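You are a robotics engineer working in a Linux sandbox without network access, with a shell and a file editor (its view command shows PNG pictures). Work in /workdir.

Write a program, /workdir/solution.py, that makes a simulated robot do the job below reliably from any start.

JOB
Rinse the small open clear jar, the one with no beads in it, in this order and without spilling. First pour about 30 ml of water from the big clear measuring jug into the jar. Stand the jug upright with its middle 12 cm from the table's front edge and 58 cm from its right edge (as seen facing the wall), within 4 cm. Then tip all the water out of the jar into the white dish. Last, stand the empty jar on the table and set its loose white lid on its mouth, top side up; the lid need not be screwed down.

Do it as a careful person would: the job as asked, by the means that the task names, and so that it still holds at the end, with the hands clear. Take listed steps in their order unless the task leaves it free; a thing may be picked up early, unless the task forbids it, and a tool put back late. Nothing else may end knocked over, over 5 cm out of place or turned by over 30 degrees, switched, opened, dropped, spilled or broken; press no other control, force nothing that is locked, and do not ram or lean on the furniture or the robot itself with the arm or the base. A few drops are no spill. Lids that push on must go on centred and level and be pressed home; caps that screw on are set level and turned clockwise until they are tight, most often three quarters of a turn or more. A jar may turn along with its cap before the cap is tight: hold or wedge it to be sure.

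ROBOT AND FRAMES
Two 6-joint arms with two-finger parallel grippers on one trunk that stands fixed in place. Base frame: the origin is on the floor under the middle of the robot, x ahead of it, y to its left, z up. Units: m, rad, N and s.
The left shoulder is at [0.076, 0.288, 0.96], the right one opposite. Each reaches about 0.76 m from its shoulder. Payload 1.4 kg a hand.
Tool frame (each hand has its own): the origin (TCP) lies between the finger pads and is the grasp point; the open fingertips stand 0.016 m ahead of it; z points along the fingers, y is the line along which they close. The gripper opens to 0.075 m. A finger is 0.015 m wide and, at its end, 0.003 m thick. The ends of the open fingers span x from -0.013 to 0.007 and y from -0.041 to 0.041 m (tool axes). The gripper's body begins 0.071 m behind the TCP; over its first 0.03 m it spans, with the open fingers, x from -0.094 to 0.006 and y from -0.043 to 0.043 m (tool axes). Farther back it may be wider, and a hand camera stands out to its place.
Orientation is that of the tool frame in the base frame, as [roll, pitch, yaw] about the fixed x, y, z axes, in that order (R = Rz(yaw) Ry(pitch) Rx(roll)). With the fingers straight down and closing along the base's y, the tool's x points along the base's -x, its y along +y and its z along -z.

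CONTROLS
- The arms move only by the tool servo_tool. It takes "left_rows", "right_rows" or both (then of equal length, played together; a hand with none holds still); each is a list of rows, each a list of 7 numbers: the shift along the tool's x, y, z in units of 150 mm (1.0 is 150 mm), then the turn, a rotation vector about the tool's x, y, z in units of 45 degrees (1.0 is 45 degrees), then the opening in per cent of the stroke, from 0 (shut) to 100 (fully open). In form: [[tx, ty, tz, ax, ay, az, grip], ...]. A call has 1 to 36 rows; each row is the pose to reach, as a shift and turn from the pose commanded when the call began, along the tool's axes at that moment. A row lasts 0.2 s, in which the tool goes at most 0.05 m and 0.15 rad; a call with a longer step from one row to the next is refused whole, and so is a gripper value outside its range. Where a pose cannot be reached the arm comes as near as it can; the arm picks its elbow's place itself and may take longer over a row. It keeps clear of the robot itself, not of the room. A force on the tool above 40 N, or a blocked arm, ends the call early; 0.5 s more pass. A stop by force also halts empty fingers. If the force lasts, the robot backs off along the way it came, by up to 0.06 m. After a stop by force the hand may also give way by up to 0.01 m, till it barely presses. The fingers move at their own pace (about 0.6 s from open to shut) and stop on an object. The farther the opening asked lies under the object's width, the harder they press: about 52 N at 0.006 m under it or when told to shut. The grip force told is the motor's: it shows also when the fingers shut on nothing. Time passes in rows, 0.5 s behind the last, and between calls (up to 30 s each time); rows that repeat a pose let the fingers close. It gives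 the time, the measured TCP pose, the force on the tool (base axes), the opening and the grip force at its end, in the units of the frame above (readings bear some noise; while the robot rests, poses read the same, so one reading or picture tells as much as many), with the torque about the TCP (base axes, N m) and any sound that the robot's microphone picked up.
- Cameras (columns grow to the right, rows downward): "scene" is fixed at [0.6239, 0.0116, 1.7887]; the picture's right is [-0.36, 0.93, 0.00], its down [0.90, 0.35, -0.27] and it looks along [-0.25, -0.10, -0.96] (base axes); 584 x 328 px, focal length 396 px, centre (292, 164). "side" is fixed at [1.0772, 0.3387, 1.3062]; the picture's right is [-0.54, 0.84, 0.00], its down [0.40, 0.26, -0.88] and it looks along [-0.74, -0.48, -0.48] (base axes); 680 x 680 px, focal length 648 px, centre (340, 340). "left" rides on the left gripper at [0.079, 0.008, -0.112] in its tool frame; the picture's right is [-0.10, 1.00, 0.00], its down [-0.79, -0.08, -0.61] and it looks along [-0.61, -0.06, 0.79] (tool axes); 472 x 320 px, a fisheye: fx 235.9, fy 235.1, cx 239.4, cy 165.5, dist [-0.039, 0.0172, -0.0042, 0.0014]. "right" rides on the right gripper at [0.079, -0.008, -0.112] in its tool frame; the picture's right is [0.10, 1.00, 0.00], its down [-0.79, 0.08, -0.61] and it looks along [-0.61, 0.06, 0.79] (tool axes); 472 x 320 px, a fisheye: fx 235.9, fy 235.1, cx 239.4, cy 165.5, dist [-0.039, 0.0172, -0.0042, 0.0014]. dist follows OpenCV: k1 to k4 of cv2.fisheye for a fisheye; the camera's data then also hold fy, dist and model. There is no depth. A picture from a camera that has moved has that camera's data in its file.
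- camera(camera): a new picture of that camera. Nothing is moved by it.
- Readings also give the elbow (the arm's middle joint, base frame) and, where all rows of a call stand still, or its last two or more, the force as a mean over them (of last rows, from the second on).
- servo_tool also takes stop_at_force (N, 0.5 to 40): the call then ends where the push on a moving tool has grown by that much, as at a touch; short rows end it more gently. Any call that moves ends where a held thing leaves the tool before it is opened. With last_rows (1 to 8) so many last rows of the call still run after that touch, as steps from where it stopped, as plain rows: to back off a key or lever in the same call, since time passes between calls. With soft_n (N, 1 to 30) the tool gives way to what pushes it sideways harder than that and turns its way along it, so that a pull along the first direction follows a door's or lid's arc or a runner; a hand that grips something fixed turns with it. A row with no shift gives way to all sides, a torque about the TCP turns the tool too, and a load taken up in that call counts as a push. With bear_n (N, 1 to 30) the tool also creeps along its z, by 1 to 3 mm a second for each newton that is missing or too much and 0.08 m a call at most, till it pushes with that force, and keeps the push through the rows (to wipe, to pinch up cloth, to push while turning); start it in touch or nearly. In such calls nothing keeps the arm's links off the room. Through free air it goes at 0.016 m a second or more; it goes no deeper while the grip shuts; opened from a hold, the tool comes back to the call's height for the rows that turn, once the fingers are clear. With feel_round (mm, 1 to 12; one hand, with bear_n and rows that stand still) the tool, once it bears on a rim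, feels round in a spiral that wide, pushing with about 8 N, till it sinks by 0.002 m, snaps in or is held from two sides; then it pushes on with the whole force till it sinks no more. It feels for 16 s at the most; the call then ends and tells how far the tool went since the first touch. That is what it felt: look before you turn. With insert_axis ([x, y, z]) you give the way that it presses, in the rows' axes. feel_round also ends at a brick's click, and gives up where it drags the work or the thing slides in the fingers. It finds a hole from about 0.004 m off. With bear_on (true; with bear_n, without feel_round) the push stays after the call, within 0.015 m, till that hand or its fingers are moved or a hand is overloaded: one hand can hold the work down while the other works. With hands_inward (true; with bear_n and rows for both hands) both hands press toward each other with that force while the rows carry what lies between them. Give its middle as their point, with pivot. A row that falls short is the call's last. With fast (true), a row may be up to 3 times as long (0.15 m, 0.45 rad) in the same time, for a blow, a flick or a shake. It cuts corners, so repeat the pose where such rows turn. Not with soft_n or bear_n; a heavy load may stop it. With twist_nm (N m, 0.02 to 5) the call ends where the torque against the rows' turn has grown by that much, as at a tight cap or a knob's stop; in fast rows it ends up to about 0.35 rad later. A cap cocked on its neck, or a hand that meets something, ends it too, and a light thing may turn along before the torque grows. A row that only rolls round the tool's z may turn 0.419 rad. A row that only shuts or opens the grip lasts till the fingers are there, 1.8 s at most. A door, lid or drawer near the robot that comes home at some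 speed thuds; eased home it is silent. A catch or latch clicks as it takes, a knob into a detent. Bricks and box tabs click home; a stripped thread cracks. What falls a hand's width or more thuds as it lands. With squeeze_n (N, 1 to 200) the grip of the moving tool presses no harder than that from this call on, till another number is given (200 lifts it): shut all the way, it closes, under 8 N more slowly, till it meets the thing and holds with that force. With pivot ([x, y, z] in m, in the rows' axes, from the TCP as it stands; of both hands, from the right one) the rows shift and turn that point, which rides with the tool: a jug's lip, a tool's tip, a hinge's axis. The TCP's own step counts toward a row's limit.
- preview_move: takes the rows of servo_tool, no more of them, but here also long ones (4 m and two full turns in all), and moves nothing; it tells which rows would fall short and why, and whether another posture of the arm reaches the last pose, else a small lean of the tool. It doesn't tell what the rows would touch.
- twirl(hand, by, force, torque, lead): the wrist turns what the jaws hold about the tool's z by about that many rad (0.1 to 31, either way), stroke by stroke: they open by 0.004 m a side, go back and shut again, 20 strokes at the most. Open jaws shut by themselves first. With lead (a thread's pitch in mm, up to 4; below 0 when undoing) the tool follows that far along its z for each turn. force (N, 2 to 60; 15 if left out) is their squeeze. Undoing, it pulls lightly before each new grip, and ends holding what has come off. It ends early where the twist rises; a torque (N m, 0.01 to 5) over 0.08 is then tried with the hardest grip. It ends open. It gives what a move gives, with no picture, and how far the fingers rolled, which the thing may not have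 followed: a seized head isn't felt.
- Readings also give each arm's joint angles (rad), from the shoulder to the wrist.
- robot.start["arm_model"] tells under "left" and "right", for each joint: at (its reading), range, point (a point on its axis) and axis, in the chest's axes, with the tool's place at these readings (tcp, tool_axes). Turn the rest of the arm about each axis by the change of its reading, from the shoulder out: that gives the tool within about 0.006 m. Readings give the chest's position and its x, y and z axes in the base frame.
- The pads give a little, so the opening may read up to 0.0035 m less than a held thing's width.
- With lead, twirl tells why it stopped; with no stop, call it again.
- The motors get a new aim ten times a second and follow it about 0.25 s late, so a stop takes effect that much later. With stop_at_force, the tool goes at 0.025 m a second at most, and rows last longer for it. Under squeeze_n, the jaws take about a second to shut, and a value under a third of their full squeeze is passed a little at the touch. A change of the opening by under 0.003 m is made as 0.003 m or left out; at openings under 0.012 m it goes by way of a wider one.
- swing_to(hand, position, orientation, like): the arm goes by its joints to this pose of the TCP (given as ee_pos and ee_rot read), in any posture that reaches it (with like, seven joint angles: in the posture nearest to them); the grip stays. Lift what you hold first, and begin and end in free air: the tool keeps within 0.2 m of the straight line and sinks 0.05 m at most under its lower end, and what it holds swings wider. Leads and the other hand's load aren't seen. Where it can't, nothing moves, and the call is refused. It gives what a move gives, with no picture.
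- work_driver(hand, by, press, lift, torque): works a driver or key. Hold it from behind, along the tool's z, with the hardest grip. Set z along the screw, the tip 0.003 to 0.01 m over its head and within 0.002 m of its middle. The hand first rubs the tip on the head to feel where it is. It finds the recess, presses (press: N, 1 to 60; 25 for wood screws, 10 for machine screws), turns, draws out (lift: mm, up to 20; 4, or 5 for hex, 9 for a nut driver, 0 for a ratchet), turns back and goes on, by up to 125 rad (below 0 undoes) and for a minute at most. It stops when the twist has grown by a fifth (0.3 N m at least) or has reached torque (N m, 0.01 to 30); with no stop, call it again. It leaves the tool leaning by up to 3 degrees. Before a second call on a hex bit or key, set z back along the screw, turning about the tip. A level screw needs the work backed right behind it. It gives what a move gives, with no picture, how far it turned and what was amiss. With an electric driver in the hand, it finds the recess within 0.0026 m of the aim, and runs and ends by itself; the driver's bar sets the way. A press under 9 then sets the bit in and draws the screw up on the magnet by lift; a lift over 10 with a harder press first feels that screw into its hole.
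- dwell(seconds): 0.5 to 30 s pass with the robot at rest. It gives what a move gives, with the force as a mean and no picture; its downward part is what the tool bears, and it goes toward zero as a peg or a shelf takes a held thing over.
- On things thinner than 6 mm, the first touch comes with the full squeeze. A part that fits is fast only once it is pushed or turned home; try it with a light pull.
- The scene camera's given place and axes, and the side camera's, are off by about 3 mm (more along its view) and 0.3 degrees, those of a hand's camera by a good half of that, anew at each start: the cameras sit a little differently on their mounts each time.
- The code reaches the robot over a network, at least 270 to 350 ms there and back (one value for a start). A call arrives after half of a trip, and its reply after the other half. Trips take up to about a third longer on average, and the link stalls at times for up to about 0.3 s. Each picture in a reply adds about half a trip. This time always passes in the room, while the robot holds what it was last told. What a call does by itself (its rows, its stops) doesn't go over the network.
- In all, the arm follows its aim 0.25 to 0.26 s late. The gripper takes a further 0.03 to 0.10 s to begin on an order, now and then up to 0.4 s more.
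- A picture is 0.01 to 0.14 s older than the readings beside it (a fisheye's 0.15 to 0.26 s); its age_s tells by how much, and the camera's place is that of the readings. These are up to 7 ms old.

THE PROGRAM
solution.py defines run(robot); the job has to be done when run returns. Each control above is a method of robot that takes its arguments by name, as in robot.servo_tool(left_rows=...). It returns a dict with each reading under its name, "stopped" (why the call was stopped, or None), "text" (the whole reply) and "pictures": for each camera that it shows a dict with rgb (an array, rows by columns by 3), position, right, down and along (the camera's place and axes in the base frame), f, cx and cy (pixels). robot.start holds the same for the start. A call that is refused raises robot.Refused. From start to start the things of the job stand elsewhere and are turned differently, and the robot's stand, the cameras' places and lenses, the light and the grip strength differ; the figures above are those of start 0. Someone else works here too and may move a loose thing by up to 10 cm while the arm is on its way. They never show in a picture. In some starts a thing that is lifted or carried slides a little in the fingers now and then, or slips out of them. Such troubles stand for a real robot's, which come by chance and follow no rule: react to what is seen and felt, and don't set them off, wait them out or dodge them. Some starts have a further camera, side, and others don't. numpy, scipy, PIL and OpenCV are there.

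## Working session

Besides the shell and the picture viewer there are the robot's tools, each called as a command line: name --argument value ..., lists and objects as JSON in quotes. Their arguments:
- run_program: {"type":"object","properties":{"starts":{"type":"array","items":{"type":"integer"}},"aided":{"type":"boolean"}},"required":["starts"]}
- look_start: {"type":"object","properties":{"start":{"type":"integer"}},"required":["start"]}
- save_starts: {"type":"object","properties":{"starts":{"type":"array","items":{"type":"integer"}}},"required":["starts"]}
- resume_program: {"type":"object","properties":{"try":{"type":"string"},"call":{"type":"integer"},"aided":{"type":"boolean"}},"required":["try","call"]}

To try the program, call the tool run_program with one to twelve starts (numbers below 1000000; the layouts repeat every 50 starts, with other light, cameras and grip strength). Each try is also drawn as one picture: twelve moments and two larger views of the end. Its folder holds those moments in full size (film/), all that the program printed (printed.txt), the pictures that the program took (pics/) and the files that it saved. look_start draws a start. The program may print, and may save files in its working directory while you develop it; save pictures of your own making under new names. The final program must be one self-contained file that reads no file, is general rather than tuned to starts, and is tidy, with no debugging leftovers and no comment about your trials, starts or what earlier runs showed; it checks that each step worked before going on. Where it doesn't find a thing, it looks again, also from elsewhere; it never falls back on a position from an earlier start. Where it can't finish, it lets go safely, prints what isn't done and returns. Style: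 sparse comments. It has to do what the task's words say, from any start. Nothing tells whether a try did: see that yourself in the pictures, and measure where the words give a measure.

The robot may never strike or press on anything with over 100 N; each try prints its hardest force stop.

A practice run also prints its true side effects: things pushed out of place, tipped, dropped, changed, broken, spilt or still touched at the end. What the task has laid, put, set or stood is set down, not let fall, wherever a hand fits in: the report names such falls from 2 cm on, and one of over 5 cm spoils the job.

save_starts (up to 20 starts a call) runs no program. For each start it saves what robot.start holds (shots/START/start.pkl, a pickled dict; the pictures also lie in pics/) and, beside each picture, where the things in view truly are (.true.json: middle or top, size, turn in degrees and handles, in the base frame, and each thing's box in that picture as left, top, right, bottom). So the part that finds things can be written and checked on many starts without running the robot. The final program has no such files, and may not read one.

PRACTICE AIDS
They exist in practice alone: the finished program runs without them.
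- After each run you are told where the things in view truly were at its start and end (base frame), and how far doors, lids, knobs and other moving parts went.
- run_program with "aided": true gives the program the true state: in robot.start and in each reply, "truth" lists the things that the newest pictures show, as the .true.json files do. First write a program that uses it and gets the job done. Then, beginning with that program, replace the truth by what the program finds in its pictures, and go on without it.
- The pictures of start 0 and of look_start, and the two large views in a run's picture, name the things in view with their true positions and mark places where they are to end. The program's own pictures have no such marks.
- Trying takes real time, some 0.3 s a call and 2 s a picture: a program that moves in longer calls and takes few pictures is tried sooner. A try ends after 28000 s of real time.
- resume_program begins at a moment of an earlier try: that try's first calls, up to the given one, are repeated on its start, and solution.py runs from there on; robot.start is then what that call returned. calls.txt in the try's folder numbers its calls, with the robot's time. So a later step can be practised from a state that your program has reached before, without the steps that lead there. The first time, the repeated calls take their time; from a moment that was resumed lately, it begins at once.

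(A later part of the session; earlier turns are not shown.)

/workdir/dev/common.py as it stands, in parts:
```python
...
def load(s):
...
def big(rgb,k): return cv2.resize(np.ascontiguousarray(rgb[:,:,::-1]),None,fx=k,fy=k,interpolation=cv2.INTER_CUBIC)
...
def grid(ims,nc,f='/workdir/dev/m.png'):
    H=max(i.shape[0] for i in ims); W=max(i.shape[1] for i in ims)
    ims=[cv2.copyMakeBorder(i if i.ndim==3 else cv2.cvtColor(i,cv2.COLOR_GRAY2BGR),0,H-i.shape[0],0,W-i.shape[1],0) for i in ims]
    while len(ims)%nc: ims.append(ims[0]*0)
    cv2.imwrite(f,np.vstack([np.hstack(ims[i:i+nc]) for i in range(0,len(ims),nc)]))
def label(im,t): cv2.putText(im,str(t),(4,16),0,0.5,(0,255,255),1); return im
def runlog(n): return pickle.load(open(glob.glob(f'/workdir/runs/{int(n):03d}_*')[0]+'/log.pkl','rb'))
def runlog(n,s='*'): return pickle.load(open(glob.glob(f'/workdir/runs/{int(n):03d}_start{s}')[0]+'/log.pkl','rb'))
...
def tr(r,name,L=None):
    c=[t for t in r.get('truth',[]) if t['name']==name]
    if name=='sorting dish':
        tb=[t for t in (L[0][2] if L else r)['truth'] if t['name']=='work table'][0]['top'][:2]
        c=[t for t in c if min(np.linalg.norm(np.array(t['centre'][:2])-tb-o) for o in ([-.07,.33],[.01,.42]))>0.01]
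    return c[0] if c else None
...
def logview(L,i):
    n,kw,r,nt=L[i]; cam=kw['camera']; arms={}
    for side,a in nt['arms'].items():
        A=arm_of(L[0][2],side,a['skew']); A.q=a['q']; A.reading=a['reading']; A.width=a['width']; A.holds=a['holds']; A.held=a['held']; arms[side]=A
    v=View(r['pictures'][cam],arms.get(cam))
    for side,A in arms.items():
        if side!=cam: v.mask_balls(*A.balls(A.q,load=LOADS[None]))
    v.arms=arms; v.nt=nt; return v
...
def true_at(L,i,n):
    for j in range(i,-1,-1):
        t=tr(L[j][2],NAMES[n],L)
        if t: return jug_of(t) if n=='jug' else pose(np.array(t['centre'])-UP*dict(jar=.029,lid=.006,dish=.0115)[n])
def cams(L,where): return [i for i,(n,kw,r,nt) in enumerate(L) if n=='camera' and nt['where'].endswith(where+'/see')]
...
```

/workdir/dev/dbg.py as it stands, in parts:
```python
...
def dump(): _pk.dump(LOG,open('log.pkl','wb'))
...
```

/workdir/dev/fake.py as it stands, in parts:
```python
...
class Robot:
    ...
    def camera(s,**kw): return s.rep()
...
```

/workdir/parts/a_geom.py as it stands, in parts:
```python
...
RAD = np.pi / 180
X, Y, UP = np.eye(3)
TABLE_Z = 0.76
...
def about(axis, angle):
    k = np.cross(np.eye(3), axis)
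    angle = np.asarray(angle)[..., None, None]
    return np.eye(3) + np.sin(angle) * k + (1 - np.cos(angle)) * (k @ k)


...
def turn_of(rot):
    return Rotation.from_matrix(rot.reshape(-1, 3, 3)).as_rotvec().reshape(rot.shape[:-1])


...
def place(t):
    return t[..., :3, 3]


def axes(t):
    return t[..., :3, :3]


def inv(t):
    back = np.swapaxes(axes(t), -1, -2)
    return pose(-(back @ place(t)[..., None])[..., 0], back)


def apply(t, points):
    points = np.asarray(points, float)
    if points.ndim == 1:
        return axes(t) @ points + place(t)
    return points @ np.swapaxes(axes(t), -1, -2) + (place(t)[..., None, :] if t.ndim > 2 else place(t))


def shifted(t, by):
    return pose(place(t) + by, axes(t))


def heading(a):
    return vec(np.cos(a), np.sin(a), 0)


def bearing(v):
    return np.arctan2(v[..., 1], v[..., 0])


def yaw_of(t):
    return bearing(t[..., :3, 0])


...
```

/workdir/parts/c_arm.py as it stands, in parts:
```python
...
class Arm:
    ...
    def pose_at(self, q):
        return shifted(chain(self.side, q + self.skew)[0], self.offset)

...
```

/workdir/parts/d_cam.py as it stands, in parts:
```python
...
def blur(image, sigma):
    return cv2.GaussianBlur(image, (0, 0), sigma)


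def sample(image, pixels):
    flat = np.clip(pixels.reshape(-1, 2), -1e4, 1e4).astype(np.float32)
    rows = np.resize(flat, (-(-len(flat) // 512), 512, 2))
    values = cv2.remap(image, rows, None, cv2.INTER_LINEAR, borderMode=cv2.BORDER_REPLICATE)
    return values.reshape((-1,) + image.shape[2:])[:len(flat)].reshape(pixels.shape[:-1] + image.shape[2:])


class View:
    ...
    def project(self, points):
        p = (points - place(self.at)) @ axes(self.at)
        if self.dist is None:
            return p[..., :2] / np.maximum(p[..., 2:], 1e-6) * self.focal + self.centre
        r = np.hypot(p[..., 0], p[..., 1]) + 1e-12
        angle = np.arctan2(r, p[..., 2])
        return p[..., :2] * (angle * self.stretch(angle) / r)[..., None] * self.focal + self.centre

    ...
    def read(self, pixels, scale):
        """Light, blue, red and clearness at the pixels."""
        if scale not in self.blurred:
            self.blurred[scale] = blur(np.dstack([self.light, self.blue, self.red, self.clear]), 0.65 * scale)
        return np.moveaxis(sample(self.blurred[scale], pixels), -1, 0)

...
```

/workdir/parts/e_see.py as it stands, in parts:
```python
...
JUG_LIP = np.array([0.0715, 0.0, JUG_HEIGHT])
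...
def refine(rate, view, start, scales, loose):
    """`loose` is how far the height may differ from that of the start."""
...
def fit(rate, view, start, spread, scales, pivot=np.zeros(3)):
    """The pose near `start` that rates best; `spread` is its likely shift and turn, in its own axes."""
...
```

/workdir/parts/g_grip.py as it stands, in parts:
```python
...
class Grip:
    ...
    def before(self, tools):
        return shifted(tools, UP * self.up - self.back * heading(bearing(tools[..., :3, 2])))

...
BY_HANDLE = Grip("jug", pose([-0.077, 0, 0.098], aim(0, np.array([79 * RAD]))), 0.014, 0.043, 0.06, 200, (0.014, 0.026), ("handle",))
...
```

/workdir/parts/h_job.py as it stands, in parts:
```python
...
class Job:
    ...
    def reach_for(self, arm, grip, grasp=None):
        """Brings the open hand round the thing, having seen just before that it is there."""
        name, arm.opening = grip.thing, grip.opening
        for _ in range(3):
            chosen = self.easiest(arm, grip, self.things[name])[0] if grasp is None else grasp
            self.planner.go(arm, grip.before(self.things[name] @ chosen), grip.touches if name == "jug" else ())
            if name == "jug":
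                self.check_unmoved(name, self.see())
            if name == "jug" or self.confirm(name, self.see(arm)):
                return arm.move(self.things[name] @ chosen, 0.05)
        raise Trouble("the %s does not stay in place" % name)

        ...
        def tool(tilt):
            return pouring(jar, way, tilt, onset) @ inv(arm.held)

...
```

```bash
cd /workdir; python3 - <<'E'
import re
p='parts/h_job.py'; s=open(p).read()
s=s.replace('''grip.before(self.things[name] @ chosen), grip.touches if name == "jug" else ())''','''grip.before(self.things[name] @ chosen))''')
open(p,'w').write(s)
E
cat > dev/t.py <<'E'
exec(open('dev/common.py').read())
np.set_printoptions(precision=1)
for s in (21,0,1):
    L=runlog(22,s)
    idx=sorted(cams(L,'watch_jug')+cams(L,'pour'))
    for i in idx[:4]+idx[4::4]:
        v=logview(L,i); R=v.arms['right']; jar=place(v.nt['things']['jar'])
        Jt=true_at(L,i,'jug'); jt=place(true_at(L,i,'jar'))
        th=R.tool@R.held; tg=R.pose_at(v.nt['arms']['right']['goal'])@R.held
        W=about(UP,yaw_of(tg))
        grip=place(inv(R.held))
        f,sc=fit(rate_jug_edges,v,shifted(Jt,jar-jt),np.array([0.005,0.004,0.005,0.015,0.04,0.03]),(3.,2.,1.),grip)
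        o=lambda P,j:(apply(P,JUG_LIP)-j)@W*1e3
        print(s,i,'tilt %.0f'%(np.arccos(Jt[2,2])/RAD),'target',o(tg,jar),'thought',o(th,jar),'fit',o(f,jar),'true',o(Jt,jt),'fit-true',o(f,jar)-o(Jt,jt),'rot',turn_of(axes(f)@axes(Jt).T)@W/RAD,'%.2f'%sc)
    print('jar err',(jar-jt)@W*1e3,'cam',(place(v.at)-jar)@W*1e3)
E
OMP_NUM_THREADS=1 python3 dev/t.py
```

```text
21 29 tilt 15 target [-25.4  -0.  149.5] thought [-26.1  -1.1 150.9] fit [-26.6  -9.6 149.9] true [-28.2  -7.1 149.7] fit-true [ 1.6 -2.6  0.2] rot [-0.3  2.1 -1.1] 0.84
21 31 tilt 42 target [ -9.1  -0.  115.4] thought [ -8.8   0.5 118.6] fit [-16.7   1.7 107.9] true [-16.5   2.6 107.2] fit-true [-0.2 -0.9  0.8] rot [-0.3  1.5 -1.6] 1.06
21 33 tilt 52 target [-0.8 -0.  89.7] thought [-2.2  0.4 91.2] fit [-2.   0.4 89.4] true [-3.   4.  88.3] fit-true [ 1.  -3.6  1.1] rot [-0.9  1.  -2.7] 0.91
21 35 tilt 57 target [ 2.4  0.  78.4] thought [-0.6 -0.4 79.8] fit [ 0.4 -0.1 79.3] true [-0.5  5.4 78.5] fit-true [ 0.9 -5.4  0.8] rot [-1.7  1.1 -3.4] 0.74
21 37 tilt 57 target [ 2.7  0.  77.4] thought [-0.  -0.7 78.1] fit [-2.4 11.5 79.3] true [-1.5  6.1 78.5] fit-true [-0.9  5.4  0.8] rot [-0.1  1.1 -0.4] 0.67
21 45 tilt 59 target [ 3.9  0.  73.2] thought [ 0.3 -0.1 74.9] fit [-0.8 11.5 75.3] true [ 1.2  8.5 75.5] fit-true [-2.   3.  -0.2] rot [-0.   1.7 -0.8] 0.65
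21 53 tilt 61 target [ 5. -0. 69.] thought [ 2.3  0.2 70.6] fit [-1.6  9.7 71.8] true [ 2.2  8.5 70.6] fit-true [-3.8  1.2  1.2] rot [-1.6  0.1 -0.5] 0.65
21 61 tilt 63 target [ 5.  0. 69.] thought [ 1.3  0.7 69.7] fit [ 0.  14.5 70.5] true [ 1.3 10.3 69.5] fit-true [-1.3  4.3  0.9] rot [-0.7  2.  -0.2] 0.62
21 69 tilt 64 target [ 5.  0. 69.] thought [ 2.   0.1 71. ] fit [ 2.3 17.2 74.1] true [ 1.8 10.3 70.3] fit-true [0.5 6.9 3.8] rot [0.  0.4 0.1] 0.61
21 78 tilt 60 target [ 3.9  0.  73.1] thought [ 2.5 -3.5 74.5] fit [-0.2  6.7 73.1] true [ 0.5  3.4 73.3] fit-true [-0.6  3.3 -0.3] rot [ 0.2  2.  -1.5] 0.65
jar err [-3.5 -5.1 -0.5] cam [ -3.9 253.1 157.8]
0 91 tilt 16 target [-25.2   0.  149.2] thought [-30.5  -2.  146.1] fit [-31.3  -4.8 153.9] true [-33.9 -11.7 146.2] fit-true [2.6 6.9 7.7] rot [ 0.7 -1.5  0.6] 0.70
0 93 tilt 45 target [ -9.3  -0.  115.6] thought [-16.2  -2.3 119.6] fit [-26.   -8.  109.1] true [-27.   -7.9 102.9] fit-true [ 1.  -0.1  6.2] rot [-1.2 -0.9 -0.4] 0.67
0 95 tilt 49 target [-0.9 -0.  89.6] thought [-7.9  0.1 95.6] fit [-11.5   4.5 105.4] true [-11.    2.3  99.8] fit-true [-0.6  2.1  5.6] rot [ 0.6 -0.4 -0.1] 0.73
0 97 tilt 55 target [ 2.4  0.  78.4] thought [-5.6 -2.8 85.7] fit [-6.6  2.1 89.9] true [-7.4  2.6 89.2] fit-true [ 0.8 -0.5  0.7] rot [-0.9  1.3 -2.1] 0.72
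0 99 tilt 56 target [ 2.7  0.  77.4] thought [-5.9 -3.5 84.5] fit [-5.6 -4.5 85.1] true [-7.2 -2.  85.4] fit-true [ 1.6 -2.5 -0.2] rot [-1.4  1.3 -2.3] 0.75
0 107 tilt 58 target [ 3.9  0.  73.2] thought [-3.6 -6.  81.3] fit [-2.7 -1.7 83.5] true [-4.2 -3.  82.1] fit-true [1.4 1.2 1.4] rot [ 0.3  0.9 -2. ] 0.78
0 115 tilt 61 target [ 5.  0. 69.] thought [-2.8 -5.4 78.1] fit [-1.7 -3.9 79.4] true [-4.5 -2.6 76.3] fit-true [ 2.8 -1.3  3.1] rot [-1.   0.2 -2.9] 0.75
0 123 tilt 61 target [ 5.  0. 69.] thought [-2.5 -5.7 79.5] fit [-0.9 -5.5 80.1] true [-2.7 -2.7 79.3] fit-true [ 1.7 -2.8  0.8] rot [-1.6  1.2 -2.7] 0.75
0 131 tilt 63 target [ 5. -0. 69.] thought [-2.5 -6.2 79.9] fit [-0.6 -0.4 81.8] true [-3.1 -3.2 80.1] fit-true [2.4 2.8 1.7] rot [ 0.6  0.7 -2.2] 0.69
0 140 tilt 60 target [ 4.8  0.  69.6] thought [-0.  -5.7 78.8] fit [ 0.6 -0.7 77.8] true [-0.6 -3.  78.5] fit-true [ 1.1  2.3 -0.7] rot [-0.4  1.9 -0.9] 0.79
jar err [-1.1 -5.1  2.6] cam [ -1.6 221.3 147. ]
1 29 tilt 15 target [-24.9   0.  148.6] thought [-23.8  -0.9 153. ] fit [-26.9   3.8 151.2] true [-27.3   1.4 148.9] fit-true [0.3 2.4 2.3] rot [-0.4  0.1 -1.2] 0.85
1 31 tilt 37 target [ -9.8   0.  115.9] thought [-10.2   4.9 120. ] fit [-12.2   2.9 121.8] true [-11.9   2.  118.5] fit-true [-0.3  0.8  3.3] rot [-0.1  0.2 -0.7] 0.84
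1 33 tilt 50 target [-1.  -0.  89.6] thought [-1.7  2.7 94.1] fit [-3.  10.6 92.7] true [-2.   5.8 90.6] fit-true [-1.   4.7  2.1] rot [-0.3  0.   0.2] 0.76
1 35 tilt 53 target [ 2.3  0.  78.3] thought [ 2.6 -0.8 82.9] fit [ 2.2 10.2 85.3] true [ 2.3  6.9 83.3] fit-true [-0.   3.3  2. ] rot [ 0.4  0.7 -1.2] 0.72
1 37 tilt 54 target [ 2.6 -0.  77.3] thought [ 2.4 -1.4 82.1] fit [-0.8 10.9 83. ] true [ 0.5  7.6 83.2] fit-true [-1.3  3.3 -0.2] rot [-0.8  0.9 -0.9] 0.68
1 45 tilt 55 target [ 3.8 -0.  73.1] thought [ 3.4 -0.8 77.6] fit [-0.3 13.9 82. ] true [ 1.6 10.  79.2] fit-true [-1.9  3.9  2.8] rot [ 0.4 -0.3 -0.8] 0.62
1 53 tilt 57 target [ 5. -0. 69.] thought [ 4.7 -1.1 74.8] fit [ 2.3 14.  75.6] true [ 3.6  9.8 76.3] fit-true [-1.3  4.2 -0.7] rot [-0.3  1.8 -0.6] 0.60
1 61 tilt 59 target [ 5. -0. 69.] thought [ 3.9 -1.8 74.2] fit [ 0.4 15.1 75.5] true [ 2.8 10.7 75.5] fit-true [-2.3  4.4  0.1] rot [-0.5  0.9 -0.8] 0.69
1 69 tilt 61 target [ 5. -0. 69.] thought [ 3.8 -2.  73.5] fit [ 0.2 13.5 75. ] true [ 3.  10.4 74.3] fit-true [-2.9  3.   0.7] rot [-0.9  0.7 -0.9] 0.64
1 77 tilt 61 target [ 5. -0. 69.] thought [ 4.9 -2.7 75. ] fit [-0.5  6.7 73.3] true [ 4.   8.9 76.3] fit-true [-4.5 -2.2 -3. ] rot [0.4 0.2 0.6] 0.58
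1 86 tilt 58 target [ 4.9 -0.  69.5] thought [ 7.  -2.5 74.2] fit [ 4.5 14.2 73.9] true [ 4.6  8.2 73.3] fit-true [-0.2  6.   0.5] rot [ 0.8  1.5 -0.3] 0.63
jar err [-2.9 -2.5  1.9] cam [-12.8 223.9 142.9]
```

```bash
cd /workdir; cat > dev/t.py <<'E'
exec(open('dev/common.py').read())
np.set_printoptions(precision=1)
for s in (21,0,1):
    L=runlog(22,s)
    idx=sorted(cams(L,'watch_jug')+cams(L,'pour'))
    for i in idx[:4]+idx[4::8]:
        v=logview(L,i); R=v.arms['right']; jar=place(v.nt['things']['jar'])
        Jt=true_at(L,i,'jug'); jt=place(true_at(L,i,'jar'))
        P=R.tool@inv(BY_HANDLE.poses[0]); D=inv(P)@Jt; E=inv(P)@R.tool@R.held
        print(s,i,'tilt %.0f'%(np.arccos(Jt[2,2])/RAD),'q',(R.q/RAD).round(),'true: grip',(apply(D,place(BY_HANDLE.poses[0]))-place(BY_HANDLE.poses[0]))*1e3,'rot',turn_of(axes(D))/RAD,'lip',(apply(D,JUG_LIP)-JUG_LIP)*1e3,'| thought lip',(apply(E,JUG_LIP)-JUG_LIP)*1e3)
E
OMP_NUM_THREADS=1 python3 dev/t.py
cat > solution.py <<'E'
import pickle
def run(robot):
    out=[robot.start]+[robot.camera(camera=c) for c in ('right','scene','left')]
    pickle.dump(out,open('p.pkl','wb'))
E
```

```text
21 29 tilt 15 q [  3.  14. 122.  27.  57.  70.] true: grip [ 2.3 -2.9 -0.9] rot [-0.2 -0.2  1. ] lip [ 2.1 -0.1 -0.4] | thought lip [ 0.6  0.8 -0.1]
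21 31 tilt 42 q [ 17.  13. 104.  48.  33.  64.] true: grip [ 1.8 -2.6 -3.2] rot [-1.9  3.4  0.2] lip [  4.4  -0.8 -12.1] | thought lip [ 0.7 -7.9 -0.9]
21 33 tilt 52 q [25. 19. 93. 55. 22. 57.] true: grip [ 2.1 -1.8 -3.8] rot [-2.6  3.8  0.4] lip [  4.9   1.3 -13.9] | thought lip [  1.1  -7.3 -14.2]
21 35 tilt 57 q [28. 23. 86. 61. 17. 56.] true: grip [ 2.9 -2.5 -2.8] rot [-4.1  3.8  0.7] lip [  5.7   2.5 -13. ] | thought lip [  2.6  -8.2 -15.4]
21 37 tilt 57 q [27. 24. 85. 62. 18. 56.] true: grip [ 1.6 -2.8 -3.8] rot [-5.3  3.9  0.8] lip [  4.4   3.  -14.2] | thought lip [  3.4  -8.8 -16.2]
21 53 tilt 61 q [30. 27. 80. 65. 15. 55.] true: grip [ 2.8 -2.  -3.2] rot [-6.5  3.7  0.7] lip [  5.5   4.6 -13.2] | thought lip [  3.4  -8.8 -16.2]
21 69 tilt 64 q [31. 29. 75. 69. 12. 54.] true: grip [ 3.2 -1.4 -2.7] rot [-7.4  3.9  0.9] lip [  6.    6.4 -13.6] | thought lip [  3.4  -8.8 -16.2]
0 91 tilt 16 q [ 24.  -5. 153. -31.   3.   1.] true: grip [-7.  -2.1 -6.1] rot [0.7 1.3 0.1] lip [-6.  -2.3 -9.5] | thought lip [-4.6  2.3 -6.5]
0 93 tilt 45 q [ 24.   5. 116.  22.   3.   2.] true: grip [-6.4 -0.6 -7.6] rot [ 0.9  4.4 -0.1] lip [ -3.2  -1.6 -19.2] | thought lip [-8.4 -1.6  1.8]
0 95 tilt 49 q [ 24.  14. 101.  33.   5.   2.] true: grip [-6.7 -2.3 -7.9] rot [-3.   3.6  0.3] lip [ -4.    0.7 -17.4] | thought lip [ -1.8  -6.7 -17.1]
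0 97 tilt 55 q [24. 21. 90. 43.  4.  2.] true: grip [-5.9  0.5 -7.3] rot [-3.2  3.4  0.6] lip [ -3.4   4.5 -16.4] | thought lip [ -2.7  -6.  -16.4]
0 99 tilt 56 q [24. 22. 88. 45.  4.  1.] true: grip [-6.6 -0.8 -7. ] rot [-3.3  3.7  0.1] lip [ -3.9   1.9 -16.7] | thought lip [ -5.4  -4.6 -15.4]
0 115 tilt 61 q [24. 28. 79. 52.  4.  1.] true: grip [-5.   0.2 -6.8] rot [-3.6  4.4  0.1] lip [ -1.8   3.1 -18.4] | thought lip [ -5.4  -4.6 -15.4]
0 131 tilt 63 q [24. 32. 70. 60.  4.  1.] true: grip [-5.6  0.5 -6.4] rot [-3.8  3.7  0. ] lip [ -2.8   3.4 -16.2] | thought lip [ -5.4  -4.6 -15.4]
1 29 tilt 15 q [ 48.  -3. 151. -32.  -3.   2.] true: grip [ 1.4 -0.7 -5. ] rot [-0.4  0.7  1.9] lip [ 1.9  4.7 -6.9] | thought lip [ 0.9 -0.1 -0.9]
1 31 tilt 37 q [ 48.   5. 118.  14.  -2.   3.] true: grip [ 1.6 -2.3 -4. ] rot [-1.1  0.6  1.7] lip [ 2.   2.9 -5.6] | thought lip [-1.   3.3 -3.5]
1 33 tilt 50 q [47. 19. 95. 36. -0.  3.] true: grip [ 2.7 -2.4 -2.8] rot [-2.9  1.   0.8] lip [ 3.5  1.9 -5.5] | thought lip [-2.6 -3.6 -3.9]
1 35 tilt 53 q [48. 24. 85. 44. -1.  3.] true: grip [ 3.   0.3 -2.4] rot [-2.7  0.4  1.1] lip [ 3.3  5.4 -3.5] | thought lip [ 0.2 -4.7 -4.7]
1 37 tilt 54 q [46. 25. 85. 45.  1.  5.] true: grip [ 2.4 -0.8 -2.3] rot [-5.2  0.9  1.2] lip [ 3.   6.4 -5. ] | thought lip [ 1.1 -5.  -5.4]
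1 53 tilt 57 q [46. 30. 76. 52.  2.  5.] true: grip [ 3.   0.6 -2.3] rot [-6.5  0.5  0.9] lip [ 3.3  8.3 -4. ] | thought lip [ 1.1 -5.  -5.4]
1 69 tilt 61 q [46. 36. 65. 61.  1.  5.] true: grip [ 3.7  1.  -1.8] rot [-7.6  0.6  1. ] lip [ 4.1  9.8 -4. ] | thought lip [ 1.1 -5.  -5.4]
1 86 tilt 58 q [46. 30. 76. 52.  1.  5.] true: grip [ 3.6 -0.1 -2.8] rot [-6.5  1.2  1.2] lip [ 4.5  8.1 -6.4] | thought lip [ 1.1 -5.  -5.4]
```

resume_program --try "022_start1" --call 34 --aided true

```text
start 1: the program ran to its end; ended at 95 s after 3 calls; force stops 0; side effects: jug tipped; jug is still touched; picture: runs/023_start1/film.png
truly, at the start (base frame, m): water jug middle [0.547, -0.219, 0.832], turned 180.0 degrees; spare bead jar middle [0.439, 0.116, 0.789], turned 56.0 degrees; work table top [0.7, 0.1, 0.76], turned -90.0 degrees; sorting dish middle [0.484, 0.358, 0.772], turned -95.0 degrees; jar lid middle [0.4, 0.2, 0.766], turned -90.0 degrees; sponge middle [0.63, -0.43, 0.776]; brass bangle middle [0.67, -0.32, 0.762], turned -90.0 degrees; steel bangle middle [0.7, -0.235, 0.762], turned -90.0 degrees; round-nose pliers handle middle [0.582, -0.005, 0.766], turned to -0.0 degrees (shut 0.0, open 15.0); round-nose pliers middle [0.607, -0.001, 0.766], turned -90.0 degrees; gift box lid middle [0.82, -0.26, 0.781], turned -90.0 degrees; gift box middle [0.82, -0.26, 0.773], turned -90.0 degrees; ear hook middle [0.642, 0.255, 0.761], turned -35.0 degrees
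truly, at the end (base frame, m): water jug middle [0.368, 0.036, 0.869], turned -128.0 degrees; spare bead jar middle [0.439, 0.116, 0.789], turned 56.0 degrees; work table top [0.7, 0.1, 0.76], turned -90.0 degrees; sorting dish middle [0.484, 0.358, 0.772], turned -95.0 degrees; jar lid middle [0.4, 0.2, 0.766], turned -90.0 degrees; round-nose pliers handle middle [0.582, -0.005, 0.766], turned to -0.0 degrees (shut 0.0, open 15.0); ear hook middle [0.642, 0.255, 0.761], turned -35.0 degrees; ear hook middle [0.655, 0.176, 0.761], turned -29.0 degrees; head pin middle [0.618, 0.314, 0.761], turned 160.0 degrees; head pin middle [0.622, 0.314, 0.761], turned 164.0 degrees; round-nose pliers middle [0.607, -0.001, 0.766], turned -90.0 degrees; head pin middle [0.626, 0.313, 0.761], turned 169.0 degrees; head pin middle [0.631, 0.314, 0.761], turned 174.0 degrees; head pin middle [0.635, 0.316, 0.761], turned 178.0 degrees; head pin middle [0.639, 0.313, 0.761], turned -178.0 degrees; ear hook middle [0.67, 0.145, 0.761], turned -92.0 degrees
truly, parts that move: round-nose pliers handle turns from 0 (shut) to 15 (open) degrees: -0 at the start, -0 to -0 on the way, -0 at the end; cleaner time key slides from 0 (shut) to 2 (open) mm: -0 at the start, -0 to -0 on the way, -0 at the end; cleaner lid turns from 0 (shut) to 100 (open) degrees: -0 at the start, -0 to -0 on the way, -0 at the end; bead drop turns from -125 (shut) to 125 (open) degrees: -101.1 at the start, -101.1 to -101.1 on the way, -101.1 at the end; flat-nose pliers handle turns from 0 (shut) to 24 (open) degrees: -0 at the start, -0 to -0 on the way, -0 at the end
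```

```bash
cd /workdir; cat > dev/t.py <<'E'
exec(open('dev/common.py').read())
o=pickle.load(open('runs/023_start1/p.pkl','rb'))
grid([big(o[1]['pictures']['right']['rgb'],2),big(o[2]['pictures']['scene']['rgb'][40:250,170:480],3),big(o[3]['pictures']['left']['rgb'],2)],2)
print(tr(o[1],'water jug'))
E
python3 dev/t.py
```

```text
{'name': 'water jug', 'centre': [0.368, 0.036, 0.869], 'size': [0.173, 0.12, 0.145], 'yaw': -128.0, 'tilt': 54, 'foot_top_z': [0.754, 0.984], 'handles': [[0.342, 0.003, 0.938]]}
```

View /workdir/dev/m.png

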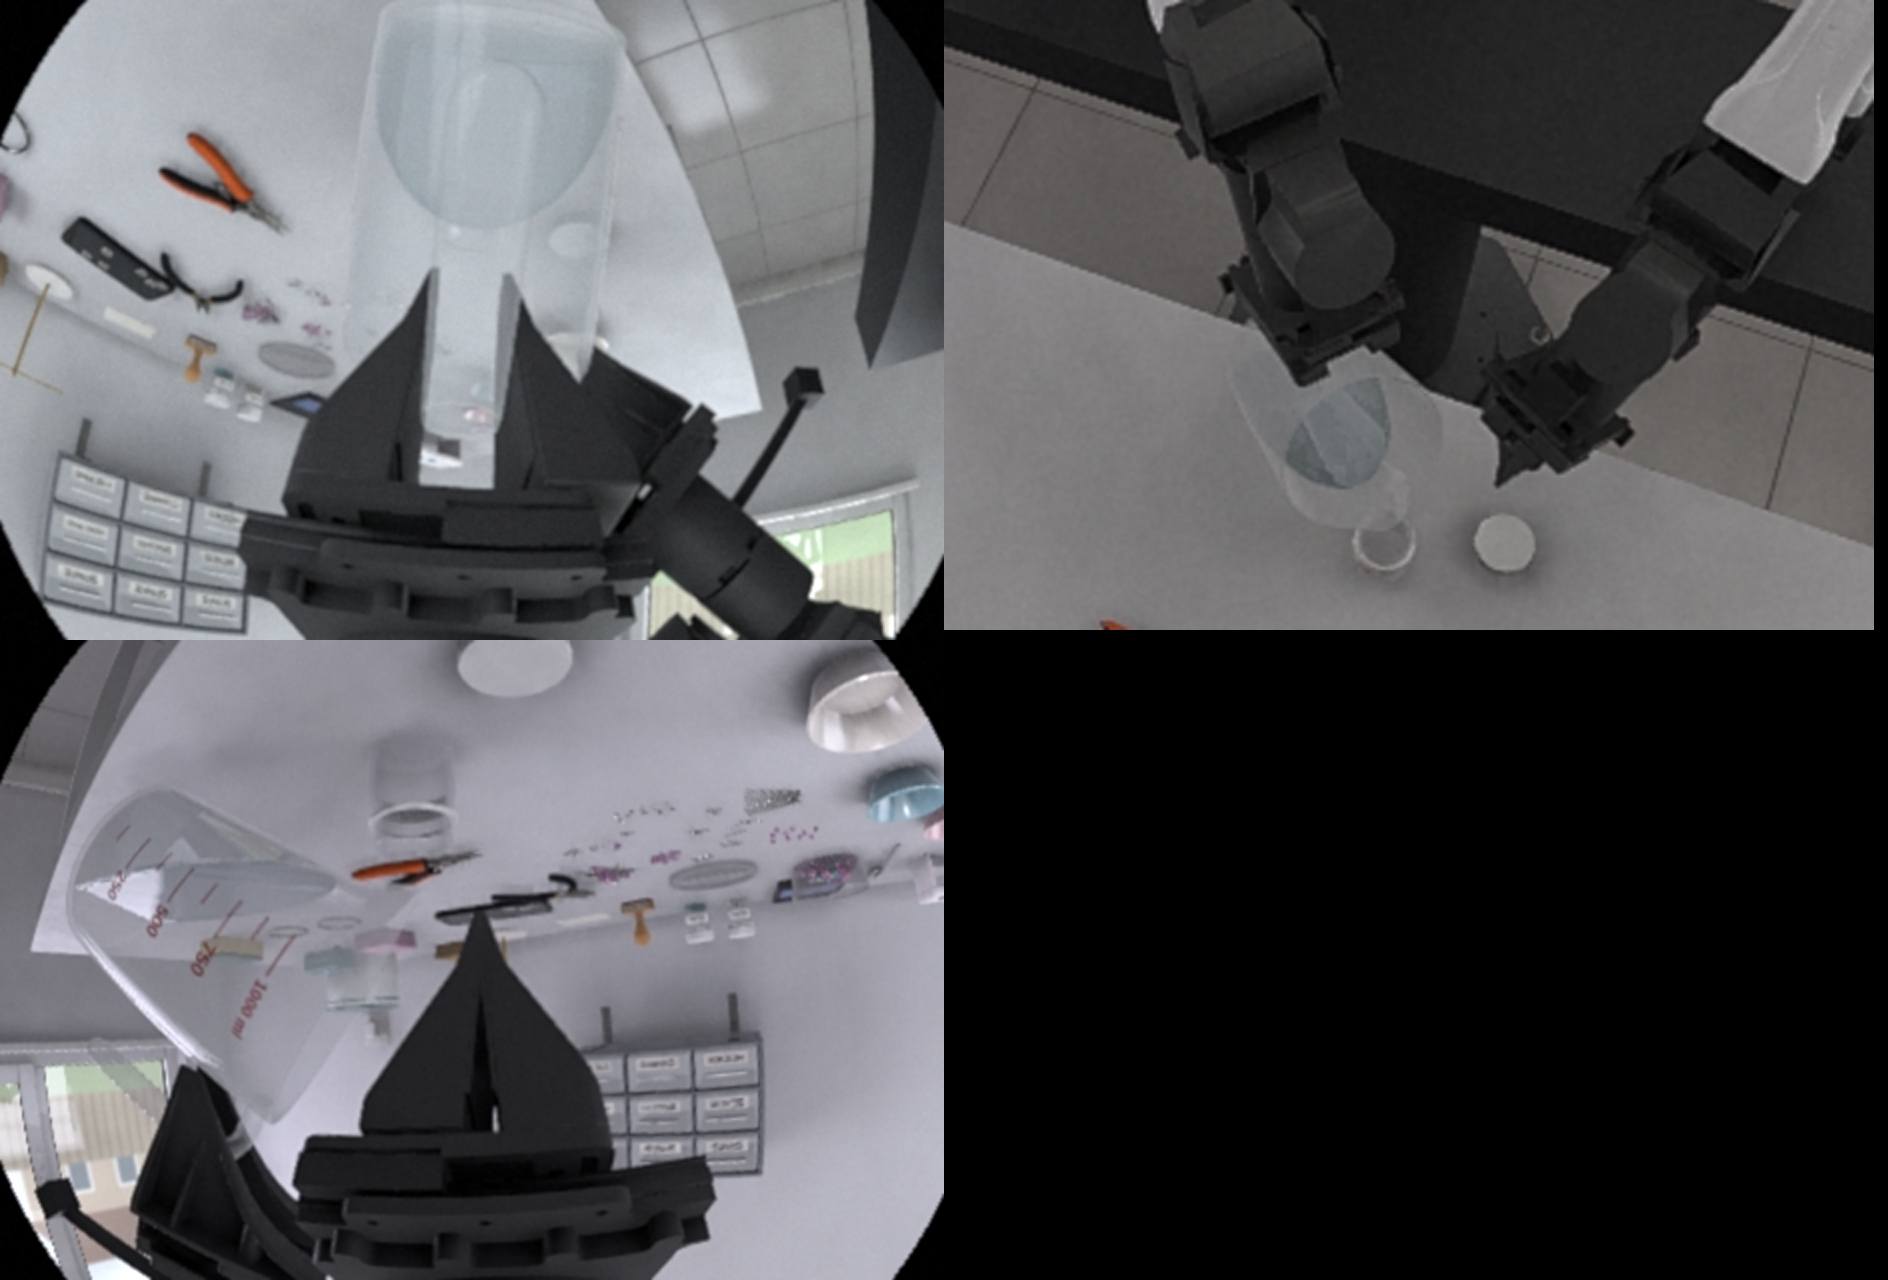

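```bash
cd /workdir; cat > dev/t.py <<'E'
exec(open('dev/common.py').read())
np.set_printoptions(precision=1)
for s in (21,0,1):
    L=runlog(22,s)
    idx=cams(L,'watch_jar')+cams(L,'watch_jug')
    for i in idx:
        v=logview(L,i); jt=place(true_at(L,i,'jar')); W=about(UP,bearing(jt-place(v.at)))
        o=[]
        for loose in (0.001,0.004,0.05):
            f,sc=refine(rate_jar,v,jt*[1,1,0]+UP*TABLE_Z,(2.,1.,1.),loose); o.append('%s %.2f'%((f-jt)@W*1e3,sc))
        print(s,i,*o,sep='  ')
E
OMP_NUM_THREADS=1 python3 dev/t.py
```

```text
21  20  [ 4.2 -3.6 -0.1] 0.56  [ 5.3 -3.7 -0.6] 0.56  [ 5.3 -3.7 -0.6] 0.56
21  29  [ 4.8 -2.9 -0.8] 0.47  [ 9.1 -2.8 -2.8] 0.49  [10.8 -2.8 -3.7] 0.50
21  31  [ 5.2 -2.9 -1.1] 0.39  [11.8 -2.5 -4.1] 0.43  [13.  -2.5 -4.7] 0.45
21  33  [ 5.4 -2.9 -1.1] 0.37  [12.2 -2.6 -4.3] 0.42  [14.3 -2.5 -5.2] 0.44
21  35  [ 5.9 -2.7 -1.2] 0.35  [10.6 -2.5 -3.5] 0.39  [11.9 -2.5 -4. ] 0.40
0  29  [10.5 -1.5  1.2] 0.50  [ 5.1 -1.3  3.5] 0.54  [ 3.6 -1.2  4.2] 0.54
0  48  [ 8.8 -1.   0.6] 0.48  [ 5.6 -0.7  2.2] 0.49  [ 5.1 -0.7  2.5] 0.49
0  65  [ 8.1 -1.3  1. ] 0.53  [ 4.  -1.1  3. ] 0.55  [ 2.9 -1.   3.6] 0.56
0  83  [ 9.  -1.2  0.6] 0.46  [ 6.1 -1.2  2.1] 0.47  [ 5.7 -1.2  2.3] 0.48
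0  91  [ 9.1 -0.6  0.5] 0.50  [ 6.1 -0.3  1.9] 0.51  [ 4.9 -0.2  2.5] 0.51
0  93  [ 9.5 -0.1  0.3] 0.47  [ 6.  -0.2  2. ] 0.48  [3.5 0.  3.3] 0.48
0  95  [ 9.  -0.4  0.7] 0.51  [ 6.9 -0.4  1.8] 0.52  [ 5.2 -0.3  2.5] 0.52
0  97  [ 9.  -0.5  0.6] 0.50  [ 4.6 -0.2  2.7] 0.51  [ 4.2 -0.2  2.9] 0.52
1  21  [ 4.8 -3.   0.8] 0.52  [ 2.6 -3.1  1.8] 0.53  [ 2.2 -3.1  2. ] 0.53
1  29  [ 4.  -2.3  0.7] 0.47  [-0.3 -2.3  2.7] 0.49  [-1.9 -2.1  3.4] 0.49
1  31  [ 4.4 -1.8  0.4] 0.45  [ 0.3 -2.   2.4] 0.46  [-0.4 -2.   2.7] 0.46
1  33  [ 4.  -1.8  0.6] 0.45  [-0.9 -2.1  3. ] 0.47  [-2.5 -2.1  3.7] 0.48
1  35  [ 3.7 -2.1  0.7] 0.42  [-0.4 -2.   2.7] 0.43  [-1.4 -2.1  3.1] 0.44
```

```bash
cd /workdir; cat > dev/t.py <<'E'
exec(open('dev/common.py').read())
ims=[]
for s,pick in ((0,(127,129,131,133,135,137,140)),(1,(67,69,71,75,81,83,86))):
    L=runlog(22,s)
    d=logview(L,cams(L,'watch_jug')[-1]); jar=place(d.nt['things']['jar'])
    rows=[[],[],[]]
    for i in pick:
        v=logview(L,i)
        side=heading(bearing(jar-place(v.at))-np.pi/2)
        u,z=np.meshgrid(np.arange(-.032,.032,.00025),np.arange(.085,-.02,-.00025))
        px=v.project(jar+u[...,None]*side+z[...,None]*UP)
        rows[0].append(label(np.ascontiguousarray(sample(v.rgb,px)[...,::-1]),i))
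        f=lambda a,k:np.uint8((128+k*sample(blur(a,0.7),px)).clip(0,255))
        rows[1].append(f(v.blue-v.red-d.blue+d.red,1000))
        rows[2].append(f(v.light-d.light,600))
    ims+=rows[0]+rows[1]+rows[2]
    grid(rows[0]+rows[1]+rows[2],7,'dev/m%d.png'%(s+1))
E
OMP_NUM_THREADS=1 python3 dev/t.py
```

```text
(no output)
```

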